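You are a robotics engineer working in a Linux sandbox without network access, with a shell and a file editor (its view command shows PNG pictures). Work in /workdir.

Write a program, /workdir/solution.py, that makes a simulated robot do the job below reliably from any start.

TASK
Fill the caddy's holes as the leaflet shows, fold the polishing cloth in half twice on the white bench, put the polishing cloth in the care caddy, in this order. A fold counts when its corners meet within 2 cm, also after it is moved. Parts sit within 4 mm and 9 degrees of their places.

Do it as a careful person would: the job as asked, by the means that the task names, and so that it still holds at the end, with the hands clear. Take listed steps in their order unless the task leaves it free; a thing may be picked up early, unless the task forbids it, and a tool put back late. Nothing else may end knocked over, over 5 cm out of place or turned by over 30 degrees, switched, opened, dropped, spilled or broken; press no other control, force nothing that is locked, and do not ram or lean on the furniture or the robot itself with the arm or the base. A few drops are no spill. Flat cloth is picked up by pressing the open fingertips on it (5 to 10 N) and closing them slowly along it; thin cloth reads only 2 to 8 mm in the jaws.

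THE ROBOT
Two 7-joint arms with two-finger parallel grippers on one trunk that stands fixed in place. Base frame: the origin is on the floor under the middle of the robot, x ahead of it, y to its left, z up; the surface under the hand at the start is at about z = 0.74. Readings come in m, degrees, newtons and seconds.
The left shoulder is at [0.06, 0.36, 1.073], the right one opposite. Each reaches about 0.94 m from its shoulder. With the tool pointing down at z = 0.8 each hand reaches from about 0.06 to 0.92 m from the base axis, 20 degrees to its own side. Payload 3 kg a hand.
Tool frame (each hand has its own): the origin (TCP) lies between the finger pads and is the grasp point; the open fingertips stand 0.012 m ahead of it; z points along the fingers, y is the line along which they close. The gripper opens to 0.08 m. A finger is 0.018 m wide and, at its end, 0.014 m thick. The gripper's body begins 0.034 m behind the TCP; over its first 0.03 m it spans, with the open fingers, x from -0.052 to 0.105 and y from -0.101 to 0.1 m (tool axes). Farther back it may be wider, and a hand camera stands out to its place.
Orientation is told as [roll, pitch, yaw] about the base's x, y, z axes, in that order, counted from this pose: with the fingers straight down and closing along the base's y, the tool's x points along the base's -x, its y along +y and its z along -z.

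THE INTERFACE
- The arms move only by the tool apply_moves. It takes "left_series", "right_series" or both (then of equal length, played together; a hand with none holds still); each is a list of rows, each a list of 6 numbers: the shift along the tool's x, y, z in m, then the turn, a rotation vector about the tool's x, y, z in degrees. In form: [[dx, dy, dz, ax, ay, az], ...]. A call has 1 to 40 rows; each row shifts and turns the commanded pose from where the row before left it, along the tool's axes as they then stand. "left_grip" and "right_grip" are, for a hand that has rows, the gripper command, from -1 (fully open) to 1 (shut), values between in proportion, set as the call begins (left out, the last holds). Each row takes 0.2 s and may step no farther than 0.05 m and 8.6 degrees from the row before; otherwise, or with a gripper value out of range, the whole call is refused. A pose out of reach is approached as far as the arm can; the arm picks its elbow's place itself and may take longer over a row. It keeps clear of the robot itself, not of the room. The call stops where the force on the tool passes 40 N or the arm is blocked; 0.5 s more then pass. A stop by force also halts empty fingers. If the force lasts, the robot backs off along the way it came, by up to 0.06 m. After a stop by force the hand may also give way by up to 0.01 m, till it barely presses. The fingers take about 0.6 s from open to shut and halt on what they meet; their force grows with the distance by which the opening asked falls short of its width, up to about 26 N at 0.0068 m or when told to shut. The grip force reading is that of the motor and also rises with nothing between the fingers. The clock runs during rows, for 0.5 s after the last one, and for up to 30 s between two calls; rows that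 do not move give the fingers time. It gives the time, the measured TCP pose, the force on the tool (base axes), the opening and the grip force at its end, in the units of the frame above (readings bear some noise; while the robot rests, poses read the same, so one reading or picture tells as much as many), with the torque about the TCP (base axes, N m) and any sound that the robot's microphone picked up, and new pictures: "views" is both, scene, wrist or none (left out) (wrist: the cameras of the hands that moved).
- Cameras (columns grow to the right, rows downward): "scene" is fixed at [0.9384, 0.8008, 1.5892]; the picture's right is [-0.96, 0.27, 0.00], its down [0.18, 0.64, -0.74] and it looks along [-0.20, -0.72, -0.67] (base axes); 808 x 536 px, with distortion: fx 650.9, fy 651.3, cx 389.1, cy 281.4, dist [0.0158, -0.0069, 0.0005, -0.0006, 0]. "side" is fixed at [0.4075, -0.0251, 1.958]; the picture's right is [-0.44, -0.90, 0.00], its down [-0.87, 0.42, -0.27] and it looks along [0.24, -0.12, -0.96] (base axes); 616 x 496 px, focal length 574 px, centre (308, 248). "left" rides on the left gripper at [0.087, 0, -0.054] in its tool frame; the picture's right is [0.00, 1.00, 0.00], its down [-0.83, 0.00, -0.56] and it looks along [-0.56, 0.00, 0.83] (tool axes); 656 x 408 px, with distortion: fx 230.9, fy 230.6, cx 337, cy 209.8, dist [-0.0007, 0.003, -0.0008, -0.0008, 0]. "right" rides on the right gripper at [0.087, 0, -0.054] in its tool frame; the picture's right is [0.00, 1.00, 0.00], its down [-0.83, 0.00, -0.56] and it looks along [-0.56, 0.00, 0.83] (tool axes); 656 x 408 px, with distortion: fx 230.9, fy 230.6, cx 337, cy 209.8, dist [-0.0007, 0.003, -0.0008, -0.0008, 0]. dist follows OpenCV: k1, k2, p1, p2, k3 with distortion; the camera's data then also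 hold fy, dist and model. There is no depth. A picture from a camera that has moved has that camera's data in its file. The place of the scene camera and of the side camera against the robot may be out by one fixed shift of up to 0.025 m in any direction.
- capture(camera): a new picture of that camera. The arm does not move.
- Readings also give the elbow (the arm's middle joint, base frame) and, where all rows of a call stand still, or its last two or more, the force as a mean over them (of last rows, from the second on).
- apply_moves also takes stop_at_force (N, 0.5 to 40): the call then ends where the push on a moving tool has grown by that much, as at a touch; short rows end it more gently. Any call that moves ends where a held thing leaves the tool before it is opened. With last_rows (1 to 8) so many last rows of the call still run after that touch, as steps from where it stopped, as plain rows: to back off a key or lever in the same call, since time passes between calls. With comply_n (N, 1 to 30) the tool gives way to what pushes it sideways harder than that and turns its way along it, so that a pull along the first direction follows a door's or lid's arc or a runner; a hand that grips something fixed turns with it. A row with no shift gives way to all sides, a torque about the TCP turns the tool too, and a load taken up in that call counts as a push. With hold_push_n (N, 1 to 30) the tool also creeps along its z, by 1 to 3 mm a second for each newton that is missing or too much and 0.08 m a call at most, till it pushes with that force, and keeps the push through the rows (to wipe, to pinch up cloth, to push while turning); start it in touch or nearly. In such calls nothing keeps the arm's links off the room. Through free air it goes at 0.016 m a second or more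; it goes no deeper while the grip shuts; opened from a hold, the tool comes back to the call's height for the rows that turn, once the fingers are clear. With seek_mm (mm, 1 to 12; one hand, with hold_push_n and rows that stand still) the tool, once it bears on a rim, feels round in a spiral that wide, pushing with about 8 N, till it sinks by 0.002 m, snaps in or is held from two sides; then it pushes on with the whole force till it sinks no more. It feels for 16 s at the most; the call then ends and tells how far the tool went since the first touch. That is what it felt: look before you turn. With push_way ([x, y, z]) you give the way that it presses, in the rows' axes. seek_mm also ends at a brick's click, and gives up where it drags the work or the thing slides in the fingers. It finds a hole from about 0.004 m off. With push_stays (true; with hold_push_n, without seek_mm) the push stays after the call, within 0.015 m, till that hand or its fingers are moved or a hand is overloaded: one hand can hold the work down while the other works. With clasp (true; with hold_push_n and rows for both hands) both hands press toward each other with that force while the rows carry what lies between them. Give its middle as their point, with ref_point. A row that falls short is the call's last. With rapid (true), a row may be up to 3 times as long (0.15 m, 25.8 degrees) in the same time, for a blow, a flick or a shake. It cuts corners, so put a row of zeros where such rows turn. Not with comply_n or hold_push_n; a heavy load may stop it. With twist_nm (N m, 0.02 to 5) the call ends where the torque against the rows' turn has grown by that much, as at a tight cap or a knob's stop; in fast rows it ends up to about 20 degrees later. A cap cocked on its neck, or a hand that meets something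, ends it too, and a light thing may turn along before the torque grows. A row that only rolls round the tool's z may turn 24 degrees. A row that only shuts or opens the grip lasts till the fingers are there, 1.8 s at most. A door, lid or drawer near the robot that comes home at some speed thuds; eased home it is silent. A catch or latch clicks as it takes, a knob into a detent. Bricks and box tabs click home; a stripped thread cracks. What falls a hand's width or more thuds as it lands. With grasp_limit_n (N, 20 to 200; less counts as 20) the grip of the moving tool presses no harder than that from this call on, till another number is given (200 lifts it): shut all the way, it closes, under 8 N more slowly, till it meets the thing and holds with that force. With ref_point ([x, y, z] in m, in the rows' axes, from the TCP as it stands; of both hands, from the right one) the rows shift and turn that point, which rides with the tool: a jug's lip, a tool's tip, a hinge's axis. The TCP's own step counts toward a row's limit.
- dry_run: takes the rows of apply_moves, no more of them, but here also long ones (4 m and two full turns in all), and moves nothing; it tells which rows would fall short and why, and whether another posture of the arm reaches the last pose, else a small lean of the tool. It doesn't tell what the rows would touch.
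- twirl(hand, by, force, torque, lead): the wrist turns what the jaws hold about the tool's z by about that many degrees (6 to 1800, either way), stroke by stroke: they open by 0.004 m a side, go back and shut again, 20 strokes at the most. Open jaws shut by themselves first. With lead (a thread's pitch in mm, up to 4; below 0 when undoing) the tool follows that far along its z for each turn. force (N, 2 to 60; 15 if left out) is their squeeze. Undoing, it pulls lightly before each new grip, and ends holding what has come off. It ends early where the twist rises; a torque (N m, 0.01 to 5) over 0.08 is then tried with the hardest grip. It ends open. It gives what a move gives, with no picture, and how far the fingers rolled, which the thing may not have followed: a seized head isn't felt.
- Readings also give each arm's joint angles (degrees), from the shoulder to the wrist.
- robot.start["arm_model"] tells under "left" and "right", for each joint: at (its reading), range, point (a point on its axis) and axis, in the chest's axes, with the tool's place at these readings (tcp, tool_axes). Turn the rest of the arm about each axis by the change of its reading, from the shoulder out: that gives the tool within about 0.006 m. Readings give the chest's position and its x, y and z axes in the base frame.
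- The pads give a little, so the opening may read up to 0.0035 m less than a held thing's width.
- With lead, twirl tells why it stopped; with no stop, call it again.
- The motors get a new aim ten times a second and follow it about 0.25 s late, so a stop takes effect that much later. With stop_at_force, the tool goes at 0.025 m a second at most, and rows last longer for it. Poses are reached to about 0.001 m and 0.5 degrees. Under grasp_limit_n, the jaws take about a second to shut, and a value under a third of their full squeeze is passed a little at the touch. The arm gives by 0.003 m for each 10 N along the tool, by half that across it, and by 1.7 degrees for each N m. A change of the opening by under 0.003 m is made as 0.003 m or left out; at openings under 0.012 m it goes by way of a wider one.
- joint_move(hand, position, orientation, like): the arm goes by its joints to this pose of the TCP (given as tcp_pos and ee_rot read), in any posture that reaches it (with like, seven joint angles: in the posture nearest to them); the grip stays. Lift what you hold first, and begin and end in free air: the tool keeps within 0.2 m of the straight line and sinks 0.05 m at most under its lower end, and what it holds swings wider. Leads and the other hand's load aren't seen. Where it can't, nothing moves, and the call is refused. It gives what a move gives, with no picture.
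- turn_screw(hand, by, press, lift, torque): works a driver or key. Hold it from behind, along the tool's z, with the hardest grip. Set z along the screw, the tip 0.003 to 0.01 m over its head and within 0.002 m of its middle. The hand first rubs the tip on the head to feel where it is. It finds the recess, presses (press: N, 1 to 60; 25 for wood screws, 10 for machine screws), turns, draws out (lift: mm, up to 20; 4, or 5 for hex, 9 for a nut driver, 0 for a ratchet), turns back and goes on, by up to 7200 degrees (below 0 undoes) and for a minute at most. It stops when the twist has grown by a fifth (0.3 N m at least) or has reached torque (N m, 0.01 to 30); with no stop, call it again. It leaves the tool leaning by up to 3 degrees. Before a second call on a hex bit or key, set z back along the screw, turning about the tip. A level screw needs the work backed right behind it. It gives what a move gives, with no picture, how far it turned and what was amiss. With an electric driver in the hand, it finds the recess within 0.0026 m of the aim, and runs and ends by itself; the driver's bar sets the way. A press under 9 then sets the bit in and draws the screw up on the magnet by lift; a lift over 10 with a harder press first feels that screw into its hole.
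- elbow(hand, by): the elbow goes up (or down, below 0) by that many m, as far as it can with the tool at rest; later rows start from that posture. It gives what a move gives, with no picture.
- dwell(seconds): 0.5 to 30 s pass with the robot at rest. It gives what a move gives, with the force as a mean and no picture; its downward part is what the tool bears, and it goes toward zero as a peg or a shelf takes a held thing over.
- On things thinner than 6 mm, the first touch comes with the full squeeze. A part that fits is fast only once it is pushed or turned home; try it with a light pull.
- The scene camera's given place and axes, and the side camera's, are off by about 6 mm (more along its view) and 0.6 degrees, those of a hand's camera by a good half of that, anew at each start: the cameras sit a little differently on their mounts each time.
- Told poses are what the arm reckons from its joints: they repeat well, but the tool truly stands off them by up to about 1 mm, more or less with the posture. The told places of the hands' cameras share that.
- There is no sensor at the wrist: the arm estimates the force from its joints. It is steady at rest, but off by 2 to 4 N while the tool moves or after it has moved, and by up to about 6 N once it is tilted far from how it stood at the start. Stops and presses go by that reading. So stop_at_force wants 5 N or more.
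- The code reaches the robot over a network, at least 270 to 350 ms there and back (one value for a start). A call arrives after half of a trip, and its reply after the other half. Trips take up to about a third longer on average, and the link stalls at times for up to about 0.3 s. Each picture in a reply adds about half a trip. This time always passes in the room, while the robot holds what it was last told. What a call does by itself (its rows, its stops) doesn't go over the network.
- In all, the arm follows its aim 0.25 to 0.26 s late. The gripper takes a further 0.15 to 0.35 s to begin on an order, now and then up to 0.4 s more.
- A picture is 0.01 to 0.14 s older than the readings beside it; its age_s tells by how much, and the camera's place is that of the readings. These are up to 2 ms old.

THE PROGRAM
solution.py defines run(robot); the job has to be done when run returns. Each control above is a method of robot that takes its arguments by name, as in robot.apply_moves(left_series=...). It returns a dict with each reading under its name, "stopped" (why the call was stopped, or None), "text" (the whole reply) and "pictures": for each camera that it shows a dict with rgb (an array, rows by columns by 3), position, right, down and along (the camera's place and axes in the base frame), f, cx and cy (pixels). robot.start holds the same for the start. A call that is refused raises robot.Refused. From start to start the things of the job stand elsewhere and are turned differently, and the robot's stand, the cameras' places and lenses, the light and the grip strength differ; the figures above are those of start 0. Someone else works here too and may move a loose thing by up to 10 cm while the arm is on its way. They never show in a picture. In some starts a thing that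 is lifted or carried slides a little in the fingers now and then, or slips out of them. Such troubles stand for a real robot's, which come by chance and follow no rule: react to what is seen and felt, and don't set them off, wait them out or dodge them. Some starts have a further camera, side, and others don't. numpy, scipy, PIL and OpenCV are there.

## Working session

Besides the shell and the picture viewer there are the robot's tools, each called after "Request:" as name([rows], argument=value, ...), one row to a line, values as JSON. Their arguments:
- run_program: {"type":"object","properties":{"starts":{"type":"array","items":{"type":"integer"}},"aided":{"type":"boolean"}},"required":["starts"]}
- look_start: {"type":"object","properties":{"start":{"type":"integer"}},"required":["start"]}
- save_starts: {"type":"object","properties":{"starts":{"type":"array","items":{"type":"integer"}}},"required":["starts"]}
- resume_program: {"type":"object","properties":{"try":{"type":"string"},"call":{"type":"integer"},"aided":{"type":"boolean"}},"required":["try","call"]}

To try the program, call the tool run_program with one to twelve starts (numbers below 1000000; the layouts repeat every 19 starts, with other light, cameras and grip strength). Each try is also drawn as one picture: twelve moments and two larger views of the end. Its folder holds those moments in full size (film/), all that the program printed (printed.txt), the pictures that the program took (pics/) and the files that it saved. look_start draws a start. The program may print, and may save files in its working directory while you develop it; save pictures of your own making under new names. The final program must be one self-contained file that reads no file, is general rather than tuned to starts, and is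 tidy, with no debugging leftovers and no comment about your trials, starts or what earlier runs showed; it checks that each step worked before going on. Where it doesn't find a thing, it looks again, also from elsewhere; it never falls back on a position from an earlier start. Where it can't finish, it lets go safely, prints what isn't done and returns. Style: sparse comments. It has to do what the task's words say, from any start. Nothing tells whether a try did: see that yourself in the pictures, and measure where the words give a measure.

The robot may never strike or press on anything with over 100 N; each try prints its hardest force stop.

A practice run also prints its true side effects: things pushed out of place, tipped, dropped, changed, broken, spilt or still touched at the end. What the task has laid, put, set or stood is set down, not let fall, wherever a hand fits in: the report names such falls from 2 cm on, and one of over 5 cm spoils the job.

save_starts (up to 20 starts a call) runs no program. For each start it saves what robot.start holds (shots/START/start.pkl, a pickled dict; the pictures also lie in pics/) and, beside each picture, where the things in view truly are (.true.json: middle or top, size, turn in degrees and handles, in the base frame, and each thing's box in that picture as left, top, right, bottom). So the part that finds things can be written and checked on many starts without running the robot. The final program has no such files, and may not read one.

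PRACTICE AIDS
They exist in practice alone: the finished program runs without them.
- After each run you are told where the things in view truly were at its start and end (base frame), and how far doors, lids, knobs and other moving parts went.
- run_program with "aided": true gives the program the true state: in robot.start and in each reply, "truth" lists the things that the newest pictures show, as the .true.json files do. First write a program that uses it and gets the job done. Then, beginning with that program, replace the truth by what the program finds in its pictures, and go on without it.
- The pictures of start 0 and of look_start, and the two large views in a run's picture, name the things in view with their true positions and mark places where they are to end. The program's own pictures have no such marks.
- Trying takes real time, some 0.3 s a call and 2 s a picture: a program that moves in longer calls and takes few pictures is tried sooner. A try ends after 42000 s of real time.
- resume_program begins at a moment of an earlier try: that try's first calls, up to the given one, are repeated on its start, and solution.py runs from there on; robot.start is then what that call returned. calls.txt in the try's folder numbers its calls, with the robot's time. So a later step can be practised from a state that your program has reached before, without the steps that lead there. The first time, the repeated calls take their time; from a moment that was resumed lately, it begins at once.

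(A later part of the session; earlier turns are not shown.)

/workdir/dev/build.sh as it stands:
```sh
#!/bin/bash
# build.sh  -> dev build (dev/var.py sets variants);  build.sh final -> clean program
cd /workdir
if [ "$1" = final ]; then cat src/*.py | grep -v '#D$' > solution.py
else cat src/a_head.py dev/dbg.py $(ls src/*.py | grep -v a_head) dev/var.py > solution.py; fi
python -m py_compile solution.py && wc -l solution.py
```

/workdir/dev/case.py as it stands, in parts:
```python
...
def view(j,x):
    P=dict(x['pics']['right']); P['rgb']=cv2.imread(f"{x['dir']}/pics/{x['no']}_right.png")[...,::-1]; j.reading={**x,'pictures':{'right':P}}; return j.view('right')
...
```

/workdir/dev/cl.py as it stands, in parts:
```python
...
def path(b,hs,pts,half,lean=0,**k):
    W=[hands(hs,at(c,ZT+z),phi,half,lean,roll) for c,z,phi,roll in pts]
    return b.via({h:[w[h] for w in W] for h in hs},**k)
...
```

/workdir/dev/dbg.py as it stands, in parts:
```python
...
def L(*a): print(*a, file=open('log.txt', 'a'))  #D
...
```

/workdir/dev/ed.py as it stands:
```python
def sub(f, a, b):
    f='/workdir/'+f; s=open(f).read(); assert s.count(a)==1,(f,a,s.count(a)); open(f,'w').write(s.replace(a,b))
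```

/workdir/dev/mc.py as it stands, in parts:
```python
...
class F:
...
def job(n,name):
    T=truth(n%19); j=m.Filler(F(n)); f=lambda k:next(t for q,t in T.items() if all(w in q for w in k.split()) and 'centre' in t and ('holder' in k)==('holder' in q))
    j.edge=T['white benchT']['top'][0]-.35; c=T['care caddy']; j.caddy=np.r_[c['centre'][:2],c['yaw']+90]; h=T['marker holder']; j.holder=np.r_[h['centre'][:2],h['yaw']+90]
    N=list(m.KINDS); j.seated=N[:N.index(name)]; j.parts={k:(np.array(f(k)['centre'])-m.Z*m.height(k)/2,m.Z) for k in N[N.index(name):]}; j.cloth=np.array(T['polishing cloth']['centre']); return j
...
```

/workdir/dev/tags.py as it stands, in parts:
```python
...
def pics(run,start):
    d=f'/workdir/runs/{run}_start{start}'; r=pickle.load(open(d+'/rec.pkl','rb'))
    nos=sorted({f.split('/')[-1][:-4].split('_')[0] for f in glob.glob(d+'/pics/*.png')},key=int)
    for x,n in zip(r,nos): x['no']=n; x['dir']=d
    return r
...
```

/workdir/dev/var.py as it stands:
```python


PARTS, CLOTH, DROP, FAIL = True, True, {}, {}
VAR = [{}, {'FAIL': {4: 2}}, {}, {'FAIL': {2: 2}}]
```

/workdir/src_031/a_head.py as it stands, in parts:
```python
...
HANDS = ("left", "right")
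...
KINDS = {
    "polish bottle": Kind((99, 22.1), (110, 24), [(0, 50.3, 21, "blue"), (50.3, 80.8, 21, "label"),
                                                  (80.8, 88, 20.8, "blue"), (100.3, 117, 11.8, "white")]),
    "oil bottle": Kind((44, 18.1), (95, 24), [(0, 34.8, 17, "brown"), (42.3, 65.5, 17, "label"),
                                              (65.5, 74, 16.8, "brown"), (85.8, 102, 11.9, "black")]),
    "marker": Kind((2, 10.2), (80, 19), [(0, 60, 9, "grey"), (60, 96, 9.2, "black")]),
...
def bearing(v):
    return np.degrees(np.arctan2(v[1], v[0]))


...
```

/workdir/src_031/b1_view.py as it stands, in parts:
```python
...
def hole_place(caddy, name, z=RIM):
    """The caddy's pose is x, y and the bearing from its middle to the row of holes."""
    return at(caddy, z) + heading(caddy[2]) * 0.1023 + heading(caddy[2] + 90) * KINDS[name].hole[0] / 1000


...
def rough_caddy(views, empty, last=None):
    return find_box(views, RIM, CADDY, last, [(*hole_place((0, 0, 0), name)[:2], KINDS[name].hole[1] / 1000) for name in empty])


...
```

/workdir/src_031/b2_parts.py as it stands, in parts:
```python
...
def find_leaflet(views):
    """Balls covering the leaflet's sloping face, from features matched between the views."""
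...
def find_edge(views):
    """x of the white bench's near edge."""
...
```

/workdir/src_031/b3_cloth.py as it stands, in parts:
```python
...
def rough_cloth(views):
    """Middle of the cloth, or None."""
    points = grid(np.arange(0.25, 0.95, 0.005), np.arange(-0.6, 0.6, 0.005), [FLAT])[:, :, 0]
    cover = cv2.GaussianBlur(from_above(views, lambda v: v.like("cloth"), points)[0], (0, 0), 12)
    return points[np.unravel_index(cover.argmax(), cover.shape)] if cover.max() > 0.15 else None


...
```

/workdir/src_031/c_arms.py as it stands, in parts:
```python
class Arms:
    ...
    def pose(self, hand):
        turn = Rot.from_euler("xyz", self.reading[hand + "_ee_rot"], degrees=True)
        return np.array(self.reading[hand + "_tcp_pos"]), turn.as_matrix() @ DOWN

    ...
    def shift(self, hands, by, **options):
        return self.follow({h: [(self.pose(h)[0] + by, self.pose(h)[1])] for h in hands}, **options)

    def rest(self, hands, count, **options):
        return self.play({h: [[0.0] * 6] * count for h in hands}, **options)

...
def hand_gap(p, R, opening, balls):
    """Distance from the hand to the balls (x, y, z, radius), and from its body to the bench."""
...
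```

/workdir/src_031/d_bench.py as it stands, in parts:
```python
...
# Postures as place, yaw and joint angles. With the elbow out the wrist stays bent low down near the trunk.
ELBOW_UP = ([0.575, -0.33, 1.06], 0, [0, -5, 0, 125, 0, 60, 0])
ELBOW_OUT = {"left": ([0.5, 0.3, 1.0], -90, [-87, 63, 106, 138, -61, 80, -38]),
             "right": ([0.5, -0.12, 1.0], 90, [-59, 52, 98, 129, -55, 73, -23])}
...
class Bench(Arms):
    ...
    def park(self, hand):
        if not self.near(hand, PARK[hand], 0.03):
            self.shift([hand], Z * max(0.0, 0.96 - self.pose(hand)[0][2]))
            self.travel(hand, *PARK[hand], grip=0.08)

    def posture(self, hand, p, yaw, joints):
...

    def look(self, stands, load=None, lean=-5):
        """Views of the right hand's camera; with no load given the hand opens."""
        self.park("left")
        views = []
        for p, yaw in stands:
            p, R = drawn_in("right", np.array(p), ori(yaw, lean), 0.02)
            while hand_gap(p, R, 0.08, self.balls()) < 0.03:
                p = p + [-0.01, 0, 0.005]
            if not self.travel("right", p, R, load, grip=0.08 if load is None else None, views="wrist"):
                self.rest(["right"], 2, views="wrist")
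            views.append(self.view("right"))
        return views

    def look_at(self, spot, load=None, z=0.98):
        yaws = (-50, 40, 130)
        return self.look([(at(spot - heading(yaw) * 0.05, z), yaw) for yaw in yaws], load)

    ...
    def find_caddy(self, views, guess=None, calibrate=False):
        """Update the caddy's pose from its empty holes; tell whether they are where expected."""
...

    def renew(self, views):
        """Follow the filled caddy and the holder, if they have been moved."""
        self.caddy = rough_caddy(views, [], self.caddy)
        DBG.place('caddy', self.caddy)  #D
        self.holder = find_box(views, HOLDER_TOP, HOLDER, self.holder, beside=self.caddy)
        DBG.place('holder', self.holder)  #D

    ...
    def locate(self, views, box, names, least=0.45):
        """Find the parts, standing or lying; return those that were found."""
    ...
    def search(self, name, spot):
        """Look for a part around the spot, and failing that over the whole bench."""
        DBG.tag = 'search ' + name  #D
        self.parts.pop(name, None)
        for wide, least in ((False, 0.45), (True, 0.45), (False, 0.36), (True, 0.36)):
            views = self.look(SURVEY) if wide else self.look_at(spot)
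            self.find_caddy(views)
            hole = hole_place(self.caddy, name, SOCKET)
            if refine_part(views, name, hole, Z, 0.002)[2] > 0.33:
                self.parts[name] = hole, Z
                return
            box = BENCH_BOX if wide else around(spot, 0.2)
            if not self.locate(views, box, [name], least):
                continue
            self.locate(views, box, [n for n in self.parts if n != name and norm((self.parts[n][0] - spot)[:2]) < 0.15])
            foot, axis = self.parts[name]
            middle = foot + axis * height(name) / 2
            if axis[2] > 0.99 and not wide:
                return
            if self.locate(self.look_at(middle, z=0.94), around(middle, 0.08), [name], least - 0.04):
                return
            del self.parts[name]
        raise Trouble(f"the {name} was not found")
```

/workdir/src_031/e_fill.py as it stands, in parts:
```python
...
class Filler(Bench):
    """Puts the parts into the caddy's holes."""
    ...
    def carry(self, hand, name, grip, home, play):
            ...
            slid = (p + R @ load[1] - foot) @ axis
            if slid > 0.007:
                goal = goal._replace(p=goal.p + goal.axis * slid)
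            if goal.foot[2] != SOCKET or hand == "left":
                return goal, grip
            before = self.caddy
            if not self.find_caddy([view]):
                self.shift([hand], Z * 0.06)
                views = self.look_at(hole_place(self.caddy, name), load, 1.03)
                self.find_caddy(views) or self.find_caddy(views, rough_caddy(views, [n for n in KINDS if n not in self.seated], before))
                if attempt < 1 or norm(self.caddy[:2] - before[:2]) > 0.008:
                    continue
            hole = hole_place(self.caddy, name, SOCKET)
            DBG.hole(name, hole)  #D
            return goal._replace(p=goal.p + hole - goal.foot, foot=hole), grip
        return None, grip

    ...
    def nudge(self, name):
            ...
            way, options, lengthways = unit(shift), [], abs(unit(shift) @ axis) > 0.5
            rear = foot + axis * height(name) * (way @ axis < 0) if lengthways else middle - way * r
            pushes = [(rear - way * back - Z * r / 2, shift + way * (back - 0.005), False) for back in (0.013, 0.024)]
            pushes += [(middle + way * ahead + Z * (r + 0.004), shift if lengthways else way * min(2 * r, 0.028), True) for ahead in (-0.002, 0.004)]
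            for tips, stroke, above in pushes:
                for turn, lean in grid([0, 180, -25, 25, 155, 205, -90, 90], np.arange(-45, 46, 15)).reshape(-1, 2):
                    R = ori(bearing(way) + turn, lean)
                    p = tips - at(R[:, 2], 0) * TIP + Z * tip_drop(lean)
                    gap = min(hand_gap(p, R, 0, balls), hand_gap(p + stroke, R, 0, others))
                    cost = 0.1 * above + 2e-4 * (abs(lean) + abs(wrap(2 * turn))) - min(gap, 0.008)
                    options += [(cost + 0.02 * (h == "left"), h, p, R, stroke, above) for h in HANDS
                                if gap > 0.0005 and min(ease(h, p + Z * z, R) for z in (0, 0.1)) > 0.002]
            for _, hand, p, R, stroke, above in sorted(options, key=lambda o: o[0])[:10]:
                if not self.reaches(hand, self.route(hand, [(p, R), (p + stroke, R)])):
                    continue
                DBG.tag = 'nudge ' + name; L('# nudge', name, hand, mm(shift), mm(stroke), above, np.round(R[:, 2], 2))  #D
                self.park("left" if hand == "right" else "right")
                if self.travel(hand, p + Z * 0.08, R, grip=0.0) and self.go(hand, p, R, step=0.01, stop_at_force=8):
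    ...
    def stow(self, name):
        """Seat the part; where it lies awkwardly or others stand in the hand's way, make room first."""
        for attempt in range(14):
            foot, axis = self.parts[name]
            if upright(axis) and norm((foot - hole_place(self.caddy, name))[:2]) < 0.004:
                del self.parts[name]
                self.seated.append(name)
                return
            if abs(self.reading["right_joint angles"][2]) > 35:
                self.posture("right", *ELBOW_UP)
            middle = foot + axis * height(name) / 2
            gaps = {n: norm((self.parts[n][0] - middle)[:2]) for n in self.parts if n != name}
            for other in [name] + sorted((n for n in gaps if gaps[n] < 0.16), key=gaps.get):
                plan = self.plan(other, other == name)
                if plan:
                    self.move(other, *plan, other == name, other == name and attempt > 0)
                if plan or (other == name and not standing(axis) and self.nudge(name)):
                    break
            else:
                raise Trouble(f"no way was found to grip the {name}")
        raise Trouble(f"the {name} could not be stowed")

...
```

View /workdir/v/a.png

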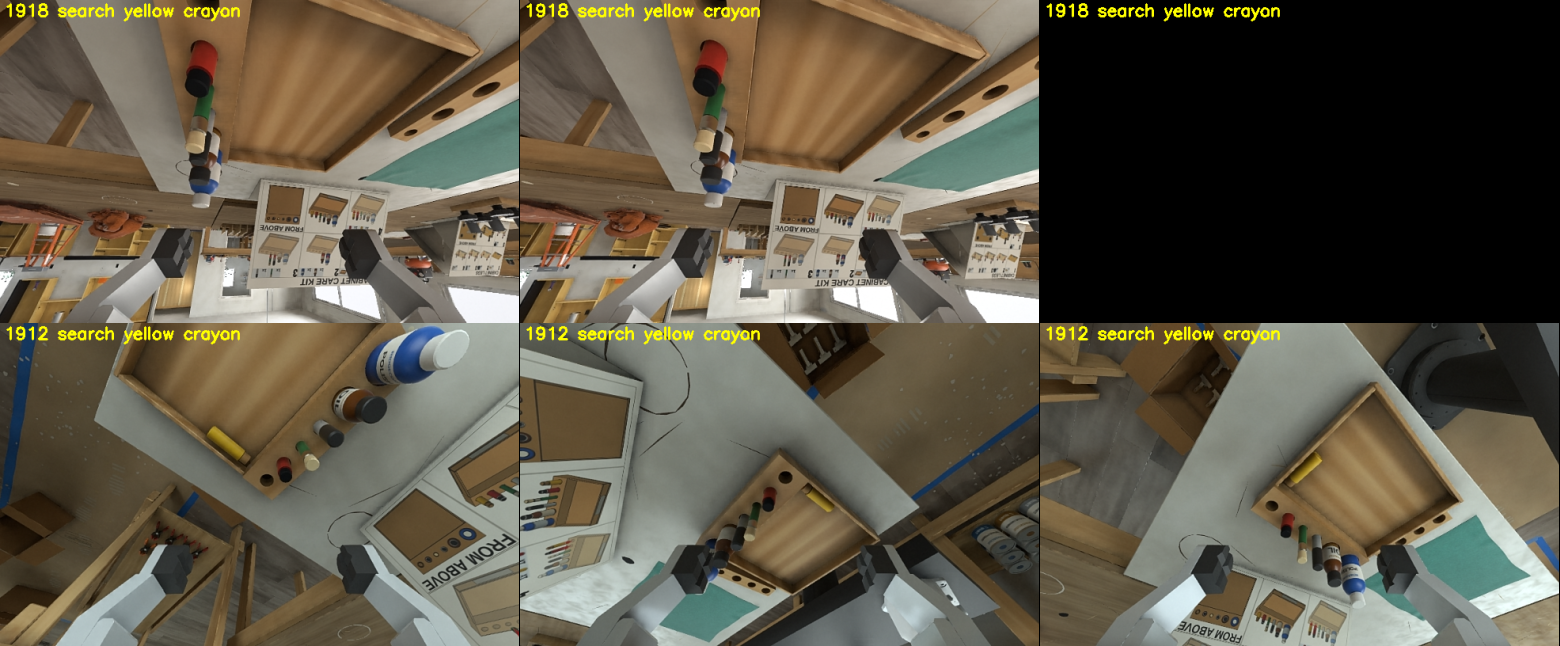

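```bash
cd /workdir; python - <<'E'
import glob,re,collections
for f in sorted(glob.glob('runs/0[23]*/log.txt')):
    if int(f[5:8])<24: continue
    lo=collections.OrderedDict()
    for l in open(f):
        m=re.match(r'\s+(.*?) ([lr]) \[.*J \[(.*?)\]',l)
        if m:
            J=list(map(int,m[3].split(',')))
            if J[5]<6 or abs(J[4])>140: lo.setdefault((m[1],m[2]),J)
    if lo: print(f[5:-8],list(lo.items())[:3],len(lo))
E
sed -n '/^def rough_caddy/,/^def [a-z_]*(.*):$/p' src/b1_view.py; sed -n '/^def find_box/,/^def rough/p' src/b1_view.py; cat dev/k2.py | head -50
```

```text
024_start402 [(('down red crayon', 'r'), [-5, 41, 48, 135, 34, -4, -93]), (('carry red crayon', 'r'), [-7, 34, 50, 137, 34, 0, -91])] 2
024_start407 [(('to scoop', 'l'), [-58, 50, 57, 154, -142, 42, 29])] 1
024_start411 [(('to scoop', 'l'), [-107, -24, 156, 148, -150, 15, 111]), (('scoop', 'l'), [-109, -20, 153, 148, -148, 12, 103]), (('lift', 'l'), [-131, -17, 163, 128, -162, -33, 108])] 6
024_start412 [(('down red crayon', 'r'), [89, 44, -44, 136, 15, -4, 53]), (('carry red crayon', 'r'), [94, 40, -49, 138, 14, -1, 52])] 2
024_start414 [(('to scoop', 'l'), [-124, -24, 159, 149, -163, 18, 109]), (('scoop', 'l'), [-128, -19, 159, 147, -162, 13, 104]), (('lift', 'l'), [-142, -17, 163, 128, -164, -33, 98])] 3
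024_start416 [(('carry red crayon', 'r'), [44, -28, -60, 168, -163, 20, -42]), (('in', 'r'), [86, -46, -106, 153, -160, 31, -69]), (('up red crayon', 'r'), [84, -68, -117, 152, -164, 40, -88])] 3
025_start472 [(('ready', 'l'), [-73, 63, 60, 164, -146, 56, 19])] 1
025_start491 [(('ready', 'l'), [-62, 61, 62, 162, -141, 58, 26])] 1
025_start510 [(('ready', 'l'), [-66, 62, 61, 163, -144, 58, 24])] 1
025_start643 [(('ready', 'l'), [-73, 63, 60, 164, -146, 56, 19])] 1
025_start662 [(('ready', 'l'), [-62, 62, 61, 162, -142, 58, 26])] 1
025_start681 [(('ready', 'l'), [-66, 62, 61, 163, -144, 58, 23])] 1
026_start763 [(('down red crayon', 'r'), [-1, 39, 46, 133, 48, -1, -105]), (('carry red crayon', 'r'), [-2, 32, 47, 135, 48, 3, -101])] 2
026_start766 [(('in', 'r'), [-79, 30, 61, 145, 30, 0, -85]), (('up red crayon', 'r'), [-73, 39, 54, 143, 27, -6, -88])] 2
026_start778 [(('in', 'r'), [-58, 50, 39, 119, -58, 2, -4]), (('up red crayon', 'r'), [-58, 50, 39, 119, -58, 2, -4])] 2
027_start785 [(('in', 'r'), [-67, 24, 54, 140, 57, 5, -106])] 1
027_start797 [(('in', 'r'), [-63, 48, 45, 122, -53, 5, -8]), (('up red crayon', 'r'), [-58, 50, 39, 120, -54, 2, -6])] 2
028_start950 [(('in', 'r'), [-18, 20, 40, 142, 32, 4, -69]), (('up polish bottle', 'r'), [-18, 20, 40, 142, 32, 4, -69])] 2
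028_start951 [(('carry polish bottle', 'r'), [-20, 8, 31, 145, 32, 5, -47]), (('in', 'r'), [-49, 67, 66, 128, 14, -28, -81]), (('up polish bottle', 'r'), [-47, 74, 62, 125, 8, -30, -82])] 3
028_start952 [(('carry oil bottle', 'r'), [1, 28, 9, 124, -1, -9, -6]), (('up oil bottle', 'r'), [-10, 10, 21, 137, -2, -4, -4])] 2
028_start953 [(('down red crayon', 'r'), [-4, 40, 48, 135, 35, -2, -94]), (('carry red crayon', 'r'), [-6, 34, 50, 136, 36, 2, -92])] 2
028_start956 [(('carry red crayon', 'r'), [-87, 40, 58, 142, -69, 4, -2]), (('in', 'r'), [-81, 48, 46, 135, -75, 1, -3]), (('up red crayon', 'r'), [-81, 48, 46, 135, -75, 1, -3])] 3
028_start966 [(('in', 'r'), [123, -90, -99, 137, -141, 112, 119]), (('up oil bottle', 'r'), [123, -90, -99, 137, -141, 112, 119])] 2
029_start1140 [(('carry polish bottle', 'r'), [-13, 11, 29, 146, 23, -8, -77]), (('up polish bottle', 'r'), [-16, -2, 32, 145, 26, 5, -76]), (('down marker', 'r'), [15, 51, 17, 110, -48, -8, -169])] 4
029_start1142 [(('carry marker', 'r'), [-28, 16, 38, 143, 8, 2, -131]), (('hover marker', 'r'), [-29, 14, 29, 133, -138, -6, -61]), (('down marker', 'r'), [-36, 39, 36, 130, -153, 13, -58])] 4
029_start1143 [(('carry marker', 'r'), [-20, 28, 34, 123, 45, 5, -104]), (('hover marker', 'r'), [-37, 24, 38, 138, -31, -5, -182]), (('down marker', 'r'), [-12, 41, 13, 132, -22, -22, -190])] 3
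029_start1144 [(('carry polish bottle', 'r'), [-62, 81, 63, 115, -54, -16, -35]), (('down marker', 'r'), [28, 42, 10, 117, 28, 4, -54]), (('down yellow crayon', 'r'), [16, 26, -8, 145, -34, 3, -8])] 3
029_start1145 [(('nudge brush', 'r'), [10, 29, 1, 121, 77, 2, -82])] 1
029_start1147 [(('carry marker', 'r'), [95, 61, -75, 150, -6, 4, 96]), (('in', 'r'), [94, 62, -73, 150, -6, 4, 97]), (('up marker', 'r'), [90, 68, -65, 147, 2, 0, 97])] 3
029_start1150 [(('down brush', 'r'), [-12, 25, 20, 155, 18, -10, -44]), (('carry brush', 'r'), [-13, 17, 22, 158, 18, -4, -42])] 2
029_start1153 [(('down brush', 'r'), [61, 45, -40, 125, 2, 2, 62]), (('carry brush', 'r'), [58, 41, -39, 126, -6, 4, 65])] 2
029_start1154 [(('carry marker', 'r'), [40, 34, -29, 117, -154, 43, 2])] 1
029_start1155 [(('carry brush', 'r'), [91, 36, -61, 140, -146, 36, 16]), (('in', 'r'), [74, 42, -55, 130, -158, 35, 24]), (('up brush', 'r'), [71, 49, -49, 127, -155, 39, 26])] 3
030_start1330 [(('in', 'r'), [-16, 19, 38, 142, 32, 5, -69]), (('up polish bottle', 'r'), [-16, 19, 38, 142, 32, 5, -69])] 2
030_start1333 [(('down red crayon', 'r'), [-4, 40, 48, 135, 36, -3, -95]), (('carry red crayon', 'r'), [-6, 33, 50, 137, 37, 1, -92])] 2
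030_start1336 [(('down red crayon', 'r'), [-7, 50, 15, 100, 8, 0, -29]), (('carry red crayon', 'r'), [-6, 46, 14, 102, 8, 2, -28]), (('in', 'r'), [-83, 34, 59, 146, -7, -1, -57])] 4
030_start1342 [(('down marker', 'r'), [14, 10, 10, 155, 35, 4, -55]), (('to scoop', 'l'), [-57, 40, 58, 167, -146, 42, 43]), (('scoop', 'l'), [-60, 36, 63, 166, -141, 37, 42])] 7
030_start1343 [(('down polish bottle', 'r'), [32, 30, -10, 137, -4, 3, 29])] 1
030_start1348 [(('in', 'r'), [-61, 51, 41, 118, -62, 3, -1]), (('up red crayon', 'r'), [-61, 51, 41, 118, -62, 3, -1])] 2
031_start1523 [(('down red crayon', 'r'), [-5, 40, 48, 135, 34, -3, -93]), (('carry red crayon', 'r'), [-7, 34, 50, 137, 35, 1, -91])] 2
031_start1537 [(('in', 'r'), [0, 14, 1, 150, 8, 4, -12]), (('up brush', 'r'), [0, 14, 1, 150, 8, 4, -12]), (('to scoop', 'l'), [-70, 63, 61, 162, -141, 55, 18])] 3
032_start1903 [(('down red crayon', 'r'), [-6, 41, 48, 136, 31, -4, -91]), (('carry red crayon', 'r'), [-8, 35, 51, 137, 32, 0, -89])] 2
032_start1906 [(('carry red crayon', 'r'), [-88, 41, 59, 142, -69, 5, -2]), (('in', 'r'), [-82, 48, 47, 135, -74, 2, -5]), (('up red crayon', 'r'), [-82, 48, 47, 135, -74, 2, -5])] 3
032_start1918 [(('carry red crayon', 'r'), [-7, 40, -14, 100, -115, -33, 84]), (('in', 'r'), [-20, 43, -3, 94, -127, -32, 89]), (('up red crayon', 'r'), [-24, 48, 1, 94, -123, -28, 81])] 7
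def rough_caddy(views, empty, last=None):
    return find_box(views, RIM, CADDY, last, [(*hole_place((0, 0, 0), name)[:2], KINDS[name].hole[1] / 1000) for name in empty])


def spot_hole(view, guess, r, within):
def find_box(views, z, size, last=None, holes=(), beside=None):
    """Rough pose (x, y, yaw) of a wooden box whose top lies at z and has the holes (x, y, radius), or None.

    With its last pose given it is sought near there, and that pose is kept unless another fits clearly better.
    """
    cell = 0.003
    points = grid(np.arange(0.15, 1.1, cell), np.arange(-0.8, 0.45, cell), [z])[:, :, 0]
    wood = from_above(views, lambda v: (v.like("tan") + v.like("hole") - 0.5) * v.bare(), points)[0]
    dark = from_above(views, lambda v: v.like("hole") - v.like("tan"), points)[0]
    barred = np.zeros(wood.shape, bool) if last is None else norm(points - at(last, z)) > 0.12
    if beside is not None:
        barred |= (abs((points - at(beside, 0)) @ about(Z, beside[2])[:, :2]) < 0.145).all(-1)
    span = np.arange(-60, 61) * cell
    found = []
    for yaw in np.arange(-180, 180, 2.0) if last is None else last[2] + np.arange(-30, 31, 2.0):
        local = grid(span, span) @ about(Z, yaw)[:2, :2]
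        beyond = (abs(local) - np.array(size) / 2).max(2)
        inside, outside = (beyond < 0) & (beyond > -0.02), (beyond > 0.008) & (beyond < 0.025)
        score = cv2.filter2D(wood, -1, np.float32(inside / inside.sum() - outside / outside.sum()))
        pattern = np.zeros(beyond.shape, np.float32)
        for x, y, r in holes:
            gap = norm(local - [x, y]) - r
            disc, ring = gap < -0.001, (gap > 0.002) & (gap < 0.008)
            pattern += (disc / disc.sum() - ring / ring.sum()) / (len(holes) + 2)
        score = np.where(barred, -1, score + cv2.filter2D(dark, -1, pattern))
        found.append((score.max(), np.r_[points.reshape(-1, 3)[score.argmax(), :2], yaw]))
        if last is not None and yaw == last[2]:
            found.append((score[norm(points - at(last, z)) < 0.008].max() + 0.08, last))
            DBG.old = found[-1][0]  #D
    score, pose = max(found, key=lambda f: f[0])
    DBG.box = score  #D
    return pose if score > 0.3 else last


def rough_caddy(views, empty, last=None):
from k1 import *
def nearest(h,p,R,like):
    lo,hi=np.array(M[h]['range']).T; like=np.array(like,float)
    def f(q):
        a,B,_,_=fk(h,q); return np.r_[(a-p)*10,Rot.from_matrix(B@R.T).as_rotvec()*2,(q-like)*1e-4]
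    return least_squares(f,np.clip(like,lo+1,hi-1),bounds=(lo,hi)).x
def desc(Q): return 'j6 %3d j5 %4d j4 %3d %3d j2 %3d %3d j13 %3d j7 %4d %4d |'%(Q[:,5].min(),abs(Q[:,4]).max(),Q[:,3].min(),Q[:,3].max(),Q[:,1].min(),Q[:,1].max(),abs(Q[:,[0,2]]).max(),Q[:,6].min(),Q[:,6].max())
if __name__=='__main__':
 for like in ([-10,35,45,145,-100,35,20],[-25,45,60,145,-100,45,10],[-40,55,70,145,-100,55,0]):
  print(like)
  for e,y in [(.31,.1),(.36,.1),(.36,.23),(.41,.23),(.46,.1),(.51,.12),(.51,.23)]:
    W={'left':way('left',e,y,0),'right':way('right',e,y-.116,4)}
    q0={h:nearest(h,*W[h][0],np.add(like,[35,0,-20,0,0,0,0] if h=='right' else 0)) for h in W}; Q={h:sim(h,q0[h],W[h]) for h in W}
    print(e,y,*[desc(Q[h]) for h in Q],*min(gap(a,b) for a,b in zip(Q['left'][[6]*7+list(range(7,14))],Q['right'])),*[fk(h,Q[h][4])[2][3].round(2) for h in Q])
  print({h:q.round().astype(int).tolist() for h,q in q0.items()})
```

```bash
cd /workdir; PYTHONPATH=dev python - <<'E'
from ed import sub
f='src/d_bench.py'
sub(f,'''ELBOW_UP = ([0.575, -0.33, 1.06], 0, [0, -5, 0, 125, 0, 60, 0])
''','''ELBOW_UP = {hand: ([0.575, y, 1.06], 0, [0, -5, 0, 125, 0, 60, 0]) for hand, y in zip(HANDS, (0.33, -0.33))}
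''')
sub(f,'''            self.shift([hand], Z * max(0.0, 0.96 - self.pose(hand)[0][2]))
''','''            self.shift([hand], Z * max(0.0, 0.96 - self.pose(hand)[0][2]))
            self.unwind(hand)
''')
sub(f,'''    def look(self, stands, load=None, lean=-5):
        """Views of the right hand's camera; with no load given the hand opens."""
        self.park("left")
''','''    def unwind(self, hand, swing=180):
        """Return to the usual posture if the wrist has flipped over or the elbow has swung out by more degrees."""
        joints = self.reading[hand + "_joint angles"]
        if abs(joints[4]) - joints[5] > 110 or abs(joints[2]) > swing:
            if swing == 180: L('# note unwind', hand, joints)  #D
            self.posture(hand, *ELBOW_UP[hand])

    def look(self, stands, load=None, lean=-5):
        """Views of the right hand's camera; with no load given the hand opens."""
        self.park("left")
        if load is None:
            self.unwind("right")
''')
sub(f,'''    def renew(self, views):''','''    def follow_caddy(self, views):
        """Update the caddy's pose, even if it has been moved."""
        empty = [n for n in KINDS if n not in self.seated]
        return self.find_caddy(views) or self.find_caddy(views, rough_caddy(views, empty, self.caddy))

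    def renew(self, views):''')
sub(f,'''            self.find_caddy(views)
            hole =''','''            self.follow_caddy(views)
            hole =''')
f='src/e_fill.py'
sub(f,'''                views = self.look_at(hole_place(self.caddy, name), load, 1.03)
                self.find_caddy(views) or self.find_caddy(views, rough_caddy(views, [n for n in KINDS if n not in self.seated], before))
''','''                self.follow_caddy(self.look_at(hole_place(self.caddy, name), load, 1.03))
''')
sub(f,'''            if abs(self.reading["right_joint angles"][2]) > 35:
                self.posture("right", *ELBOW_UP)
''','''            self.unwind("right", 35)
''')
sub(f,'''                    gap = min(hand_gap(p, R, 0, balls), hand_gap(p + stroke, R, 0, others))
''','''                    gap = min(hand_gap(p + stroke * u, R, 0, others if u else balls) for u in np.linspace(0, 1, 5))
''')
E
dev/build.sh; time python dev/case.py 032:1912:yellow 2>&1 | tail; grep -n 'red crayon\|seated 203' runs/032_start1918/log.txt | tail -3 | cut -c1-120; awk '$0 ~ /20[0-9]\.[0-9]|32[89]\.|33[01]\./' runs/032_start1918/calls.txt | head -8 | cut -c1-120;  grep -E '32[89]\.|33[01]\.' runs/032_start1912/calls.txt | cut -c1-120
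```

```text
1579 solution.py
032:1912:yellow 46 [0.493, -0.426, 0.756] 90 local [ 0.028 -0.11 ] holder [0.459, -0.137, 0.75] [ 0.459 -0.137  4.   ]
    #   up yellow crayon ([-11.7, -3.5, 26.0], 90) 1.0 0.36
    #   askew yellow crayon ([0.3, -0.6, -1.6], 90) 0.0 0.53
    # locate yellow crayon ([-11.7, -3.5, 26.0], 90) 1.0 0.36
99:  up red crayon r [0.6741, -0.4601, 0.8022] [0.2, -32.0, 25.8] F [0.8, -0.4, 0.5] w 0.0347 201.1 J [-24, 48, 1, 94, -
100:  up red crayon r [0.6738, -0.4599, 0.9099] [0.2, -32.0, 25.7] F [-0.7, -0.1, -0.8] w 0.0347 203.0 J [-30, 38, 13, 9
101:# seated 203 red crayon ([0.9, 0.1, 0.0], 0) 1.0 0
68 201.1 s apply_moves
69 203.0 s apply_moves
70 205.4 s dry_run
71 205.9 s dry_run
72 206.2 s dry_run
73 206.6 s dry_run
74 207.1 s dry_run
75 207.6 s dry_run
107 328.9 s apply_moves
108 330.5 s apply_moves
109 331.8 s apply_moves
330 1331.5 s apply_moves
real	0m7.075s
user	0m7.145s
sys	0m0.215s
```

```bash
cd /workdir; time python dev/case.py 032:1912:yellow:0 2>&1 | tail -8; grep -n 'nudge' runs/0{28,29,30,31}*/log.txt | grep '# nudge' | cut -c1-140 | head -20
```

```text
032:1912:yellow:0 43 [0.493, -0.426, 0.756] 90 local [ 0.028 -0.11 ] holder [0.459, -0.137, 0.75] [ 0.459 -0.137  4.   ]
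    #   up yellow crayon ([11.7, -0.3, 26.0], 90) 1.0 0.41
    #   askew yellow crayon ([-0.3, -0.5, -2.2], 90) 0.0 0.58
    # locate yellow crayon ([-0.3, -0.5, -2.2], 90) 0.0 0.58
    # plan yellow crayon right 88 roll -9 31.4 0.044 -0.151 [0.5382 0.0733 0.75  ]
    # nudge yellow crayon right [0.9, 40.0, 0.0] [0.4, 20.0, 0.0] True [ 0.01  0.5  -0.87]
    nudge True
runs/029_start1142/log.txt:217:# nudge yellow crayon right [-37.1, -14.9, 0.0] [-54.8, -22.0, 0.0] False [ 0.5  -0.03 -0.87]
runs/029_start1142/log.txt:231:# nudge yellow crayon right [-37.1, -15.1, 0.0] [-54.7, -22.2, 0.0] False [ 0.5  -0.03 -0.87]
runs/029_start1142/log.txt:247:# nudge yellow crayon right [-37.1, -15.1, 0.0] [-54.7, -22.2, 0.0] False [ 0.5  -0.03 -0.87]
runs/029_start1142/log.txt:261:# nudge yellow crayon right [-37.0, -15.2, 0.0] [-54.6, -22.4, 0.0] False [ 0.5  -0.02 -0.87]
runs/029_start1142/log.txt:277:# nudge yellow crayon right [-37.1, -14.8, 0.0] [-54.8, -21.9, 0.0] False [ 0.5  -0.03 -0.87]
runs/029_start1142/log.txt:291:# nudge yellow crayon right [-37.2, -14.8, 0.0] [-54.8, -21.9, 0.0] False [ 0.5  -0.03 -0.87]
runs/029_start1142/log.txt:307:# nudge yellow crayon right [-37.2, -14.7, 0.0] [-54.9, -21.7, 0.0] False [ 0.5  -0.03 -0.87]
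runs/029_start1142/log.txt:321:# nudge yellow crayon right [-37.1, -14.9, 0.0] [-54.8, -21.9, 0.0] False [ 0.5  -0.03 -0.87]
runs/029_start1142/log.txt:337:# nudge yellow crayon right [-37.1, -14.8, 0.0] [-54.8, -21.9, 0.0] False [ 0.5  -0.03 -0.87]
runs/029_start1142/log.txt:351:# nudge yellow crayon right [-37.1, -14.9, 0.0] [-54.8, -21.9, 0.0] False [ 0.5  -0.03 -0.87]
runs/029_start1142/log.txt:367:# nudge yellow crayon right [-37.1, -14.9, 0.0] [-54.7, -22.0, 0.0] False [ 0.5  -0.03 -0.87]
runs/029_start1142/log.txt:381:# nudge yellow crayon right [-37.1, -14.9, 0.0] [-54.8, -21.9, 0.0] False [ 0.5  -0.03 -0.87]
runs/029_start1142/log.txt:397:# nudge yellow crayon right [-37.2, -14.8, 0.0] [-54.8, -21.8, 0.0] False [ 0.5  -0.03 -0.87]
runs/029_start1144/log.txt:194:# nudge red crayon right [-40.0, 0.2, 0.0] [-20.0, 0.1, 0.0] True [ 0.26 -0.   -0.97]
runs/029_start1144/log.txt:210:# nudge red crayon right [-40.0, -0.0, 0.0] [-48.0, -0.0, 0.0] False [ 0.26  0.   -0.97]
runs/029_start1145/log.txt:118:# nudge brush right [-19.2, -5.4, 0.0] [-26.9, -7.6, 0.0] False [ 0.25  0.07 -0.97]
runs/029_start1145/log.txt:132:# nudge brush right [-19.3, -5.4, 0.0] [-27.0, -7.6, 0.0] False [ 0.25  0.07 -0.97]
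runs/029_start1145/log.txt:146:# nudge brush right [-19.3, -5.4, 0.0] [-27.0, -7.6, 0.0] False [ 0.48  0.14 -0.87]
runs/029_start1145/log.txt:160:# nudge brush right [-19.3, -5.4, 0.0] [-27.0, -7.5, 0.0] False [ 0.25  0.07 -0.97]
runs/029_start1145/log.txt:176:# nudge brush right [-19.3, -5.4, 0.0] [-27.0, -7.5, 0.0] False [ 0.25  0.07 -0.97]
real	0m8.417s
user	0m8.560s
sys	0m0.222s
```

```bash
cd /workdir; cat > dev/resume.py <<'E'
# resume.py RUN START part|cloth-step -> dev/var.py with what the program knew (from that try's own survey pictures)
import sys; sys.path.insert(0,'/workdir/dev')
from case import *
run,s,key=sys.argv[1:4]; r=pics(run,s); j=m.Filler(F(int(s))); m.L=lambda *a:None
V=[view(j,x) for x in r[:6]]; j.find_caddy(V,m.rough_caddy(V,m.KINDS),True); j.leaflet=m.find_leaflet(V); j.edge=m.find_edge(V); j.locate(V,m.BENCH_BOX,list(m.KINDS))
a,b=j.parts['marker'][0],j.parts['brush'][0]; j.holder=np.r_[(.75*a+.25*b)[:2],m.bearing(b-a)]; j.cloth=m.rough_cloth(V); N=list(m.KINDS)
k=next((i for i,n in enumerate(N) if n.startswith(key)),6); j.seated=N[:k]; j.parts={n:j.parts[n] for n in N[k:]}
S={q:getattr(j,q) for q in 'fix caddy leaflet edge holder cloth seated parts'.split()}
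open('/workdir/dev/var.py','w').write(f'''

PARTS, CLOTH, DROP, FAIL = True, {k==6}, {{}}, {{}}
VAR = [{{}}]
_S = pickle.loads({pickle.dumps(S)!r})
def _fill(job):
    job.__dict__.update(_S)
    if {'search' in sys.argv}: job.rest(['right'], 1, grip=0.035); job.shift(['right'], Z * 0.05); job.search({N[min(k,5)]!r}, job.pose('right')[0])
    job.survey = lambda: None; stow = job.stow; job.stow = lambda n: n in job.seated or stow(n); _real(job)
_real = Filler.fill; Filler.fill = _fill
''')
E
python dev/resume.py 032 1918 yellow; dev/build.sh
```

```text
1585 solution.py
```

Request:
resume_program(try="032_start1918", call=69, aided=true)

```text
start 1918: the program ran to its end; ended at 259 s after 19 calls; force stops 0; side effects: none; picture: runs/033_start1918/film.png
truly, at the start (base frame, m): care caddy middle [0.736, -0.353, 0.758], turned -176.0 degrees; polish bottle middle [0.884, -0.129, 0.798], turned 94.0 degrees; oil bottle middle [0.794, -0.152, 0.791], turned 64.0 degrees; yellow wax crayon middle [0.565, -0.243, 0.776], turned -90.0 degrees; touch-up marker middle [0.623, -0.159, 0.794], turned -91.0 degrees; red wax crayon middle [0.591, -0.109, 0.776], turned 42.0 degrees; stencil brush middle [0.707, -0.161, 0.797], turned -91.0 degrees; polishing cloth middle [0.751, 0.087, 0.74], its own corners [[0.582, 0.23, 0.741], [0.607, -0.071, 0.741], [0.91, -0.051, 0.741], [0.885, 0.25, 0.741]], 100% lying open; white bench top [0.86, -0.115, 0.74], turned -90.0 degrees; care caddy top [0.734, -0.324, 0.746], turned -176.0 degrees; marker holder middle [0.644, -0.159, 0.75], turned -91.0 degrees
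truly, at the end (base frame, m): care caddy middle [0.736, -0.353, 0.758], turned -176.0 degrees; polish bottle middle [0.844, -0.446, 0.806], turned 72.0 degrees; oil bottle middle [0.789, -0.452, 0.799], turned 81.0 degrees; yellow wax crayon middle [0.636, -0.463, 0.784], turned -81.0 degrees; touch-up marker middle [0.748, -0.454, 0.796], turned -109.0 degrees; red wax crayon middle [0.674, -0.46, 0.784], turned 98.0 degrees; stencil brush middle [0.711, -0.457, 0.799], turned -68.0 degrees; polishing cloth middle [0.751, 0.087, 0.74], its own corners [[0.582, 0.23, 0.741], [0.607, -0.071, 0.741], [0.91, -0.051, 0.741], [0.885, 0.25, 0.741]], 100% lying open; white bench top [0.86, -0.115, 0.74], turned -90.0 degrees; care caddy top [0.734, -0.324, 0.746], turned -176.0 degrees
```

```bash
cd /workdir; head -8 runs/033_start1918/log.txt | cut -c1-160; python dev/resume.py 032 1912 yellow search; dev/build.sh
```

```text
{}
# seated 203 polish bottle ([-2.0, -1.5, 0.5], 0) 1.0 0
# seated 203 oil bottle ([-1.9, 0.3, 0.0], 0) 1.0 0
# seated 203 marker ([-2.8, -0.9, 0.0], 0) 1.0 0
# seated 203 brush ([-1.7, -0.7, 0.1], 0) 1.0 0
# seated 203 red crayon ([-0.6, -0.4, 0.0], 0) 1.0 0
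  ready r [0.6675, -0.4516, 0.9171] [0.3, -30.5, 24.0] F [-1.3, 1.6, 0.1] w 0.0799 205.3 J [-28, 36, 13, 91, -156, -33, 119]  
!! short ready [([92.5, -121.6, -142.9], 39)]
1585 solution.py
```

Request:
resume_program(try="032_start1912", call=108, aided=true)

```text
start 1912: the program ran to its end; ended at 656 s after 83 calls; force stops 1, the hardest at 40 N; side effects: none; picture: runs/034_start1912/film.png
truly, at the start (base frame, m): care caddy middle [0.47, -0.315, 0.758], turned -92.0 degrees; polish bottle middle [0.659, -0.123, 0.798], turned 7.0 degrees; oil bottle middle [0.596, -0.125, 0.791], turned -52.0 degrees; yellow wax crayon middle [0.331, -0.103, 0.776], turned 123.0 degrees; touch-up marker middle [0.438, -0.139, 0.794], turned -86.0 degrees; red wax crayon middle [0.39, -0.075, 0.776], turned -10.0 degrees; stencil brush middle [0.522, -0.133, 0.797], turned -86.0 degrees; polishing cloth middle [0.502, 0.105, 0.74], its own corners [[0.347, 0.263, 0.741], [0.344, -0.039, 0.741], [0.648, -0.047, 0.741], [0.65, 0.255, 0.741]], 100% lying open; white bench top [0.66, -0.065, 0.74], turned -90.0 degrees; care caddy top [0.441, -0.314, 0.746], turned -92.0 degrees; marker holder middle [0.459, -0.137, 0.75], turned -86.0 degrees
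truly, at the end (base frame, m): care caddy middle [0.47, -0.318, 0.758], turned -92.0 degrees; polish bottle middle [0.575, -0.223, 0.806], turned -19.0 degrees; oil bottle middle [0.575, -0.277, 0.799], turned -68.0 degrees; yellow wax crayon middle [0.57, -0.428, 0.784], turned -18.0 degrees; touch-up marker middle [0.571, -0.32, 0.796], turned -62.0 degrees; red wax crayon middle [0.571, -0.391, 0.784], turned -53.0 degrees; stencil brush middle [0.571, -0.354, 0.799], turned -78.0 degrees; polishing cloth middle [0.509, 0.105, 0.741], its own corners [[0.349, 0.257, 0.741], [0.362, -0.046, 0.741], [0.659, -0.04, 0.741], [0.653, 0.256, 0.741]], 100% lying open; white bench top [0.66, -0.065, 0.74], turned -90.0 degrees; care caddy top [0.441, -0.317, 0.746], turned -92.0 degrees; leg foot middle [0.7, 0.57, 0.773], turned -90.0 degrees; leg foot middle [0.7, 0.66, 0.773], turned -90.0 degrees; leg foot middle [0.79, 0.57, 0.773], turned -90.0 degrees; leg tube middle [0.65, 0.742, 0.784], turned -90.0 degrees; foot holder middle [0.745, 0.615, 0.751], turned -90.0 degrees; leg foot middle [0.79, 0.66, 0.773], turned -90.0 degrees
```

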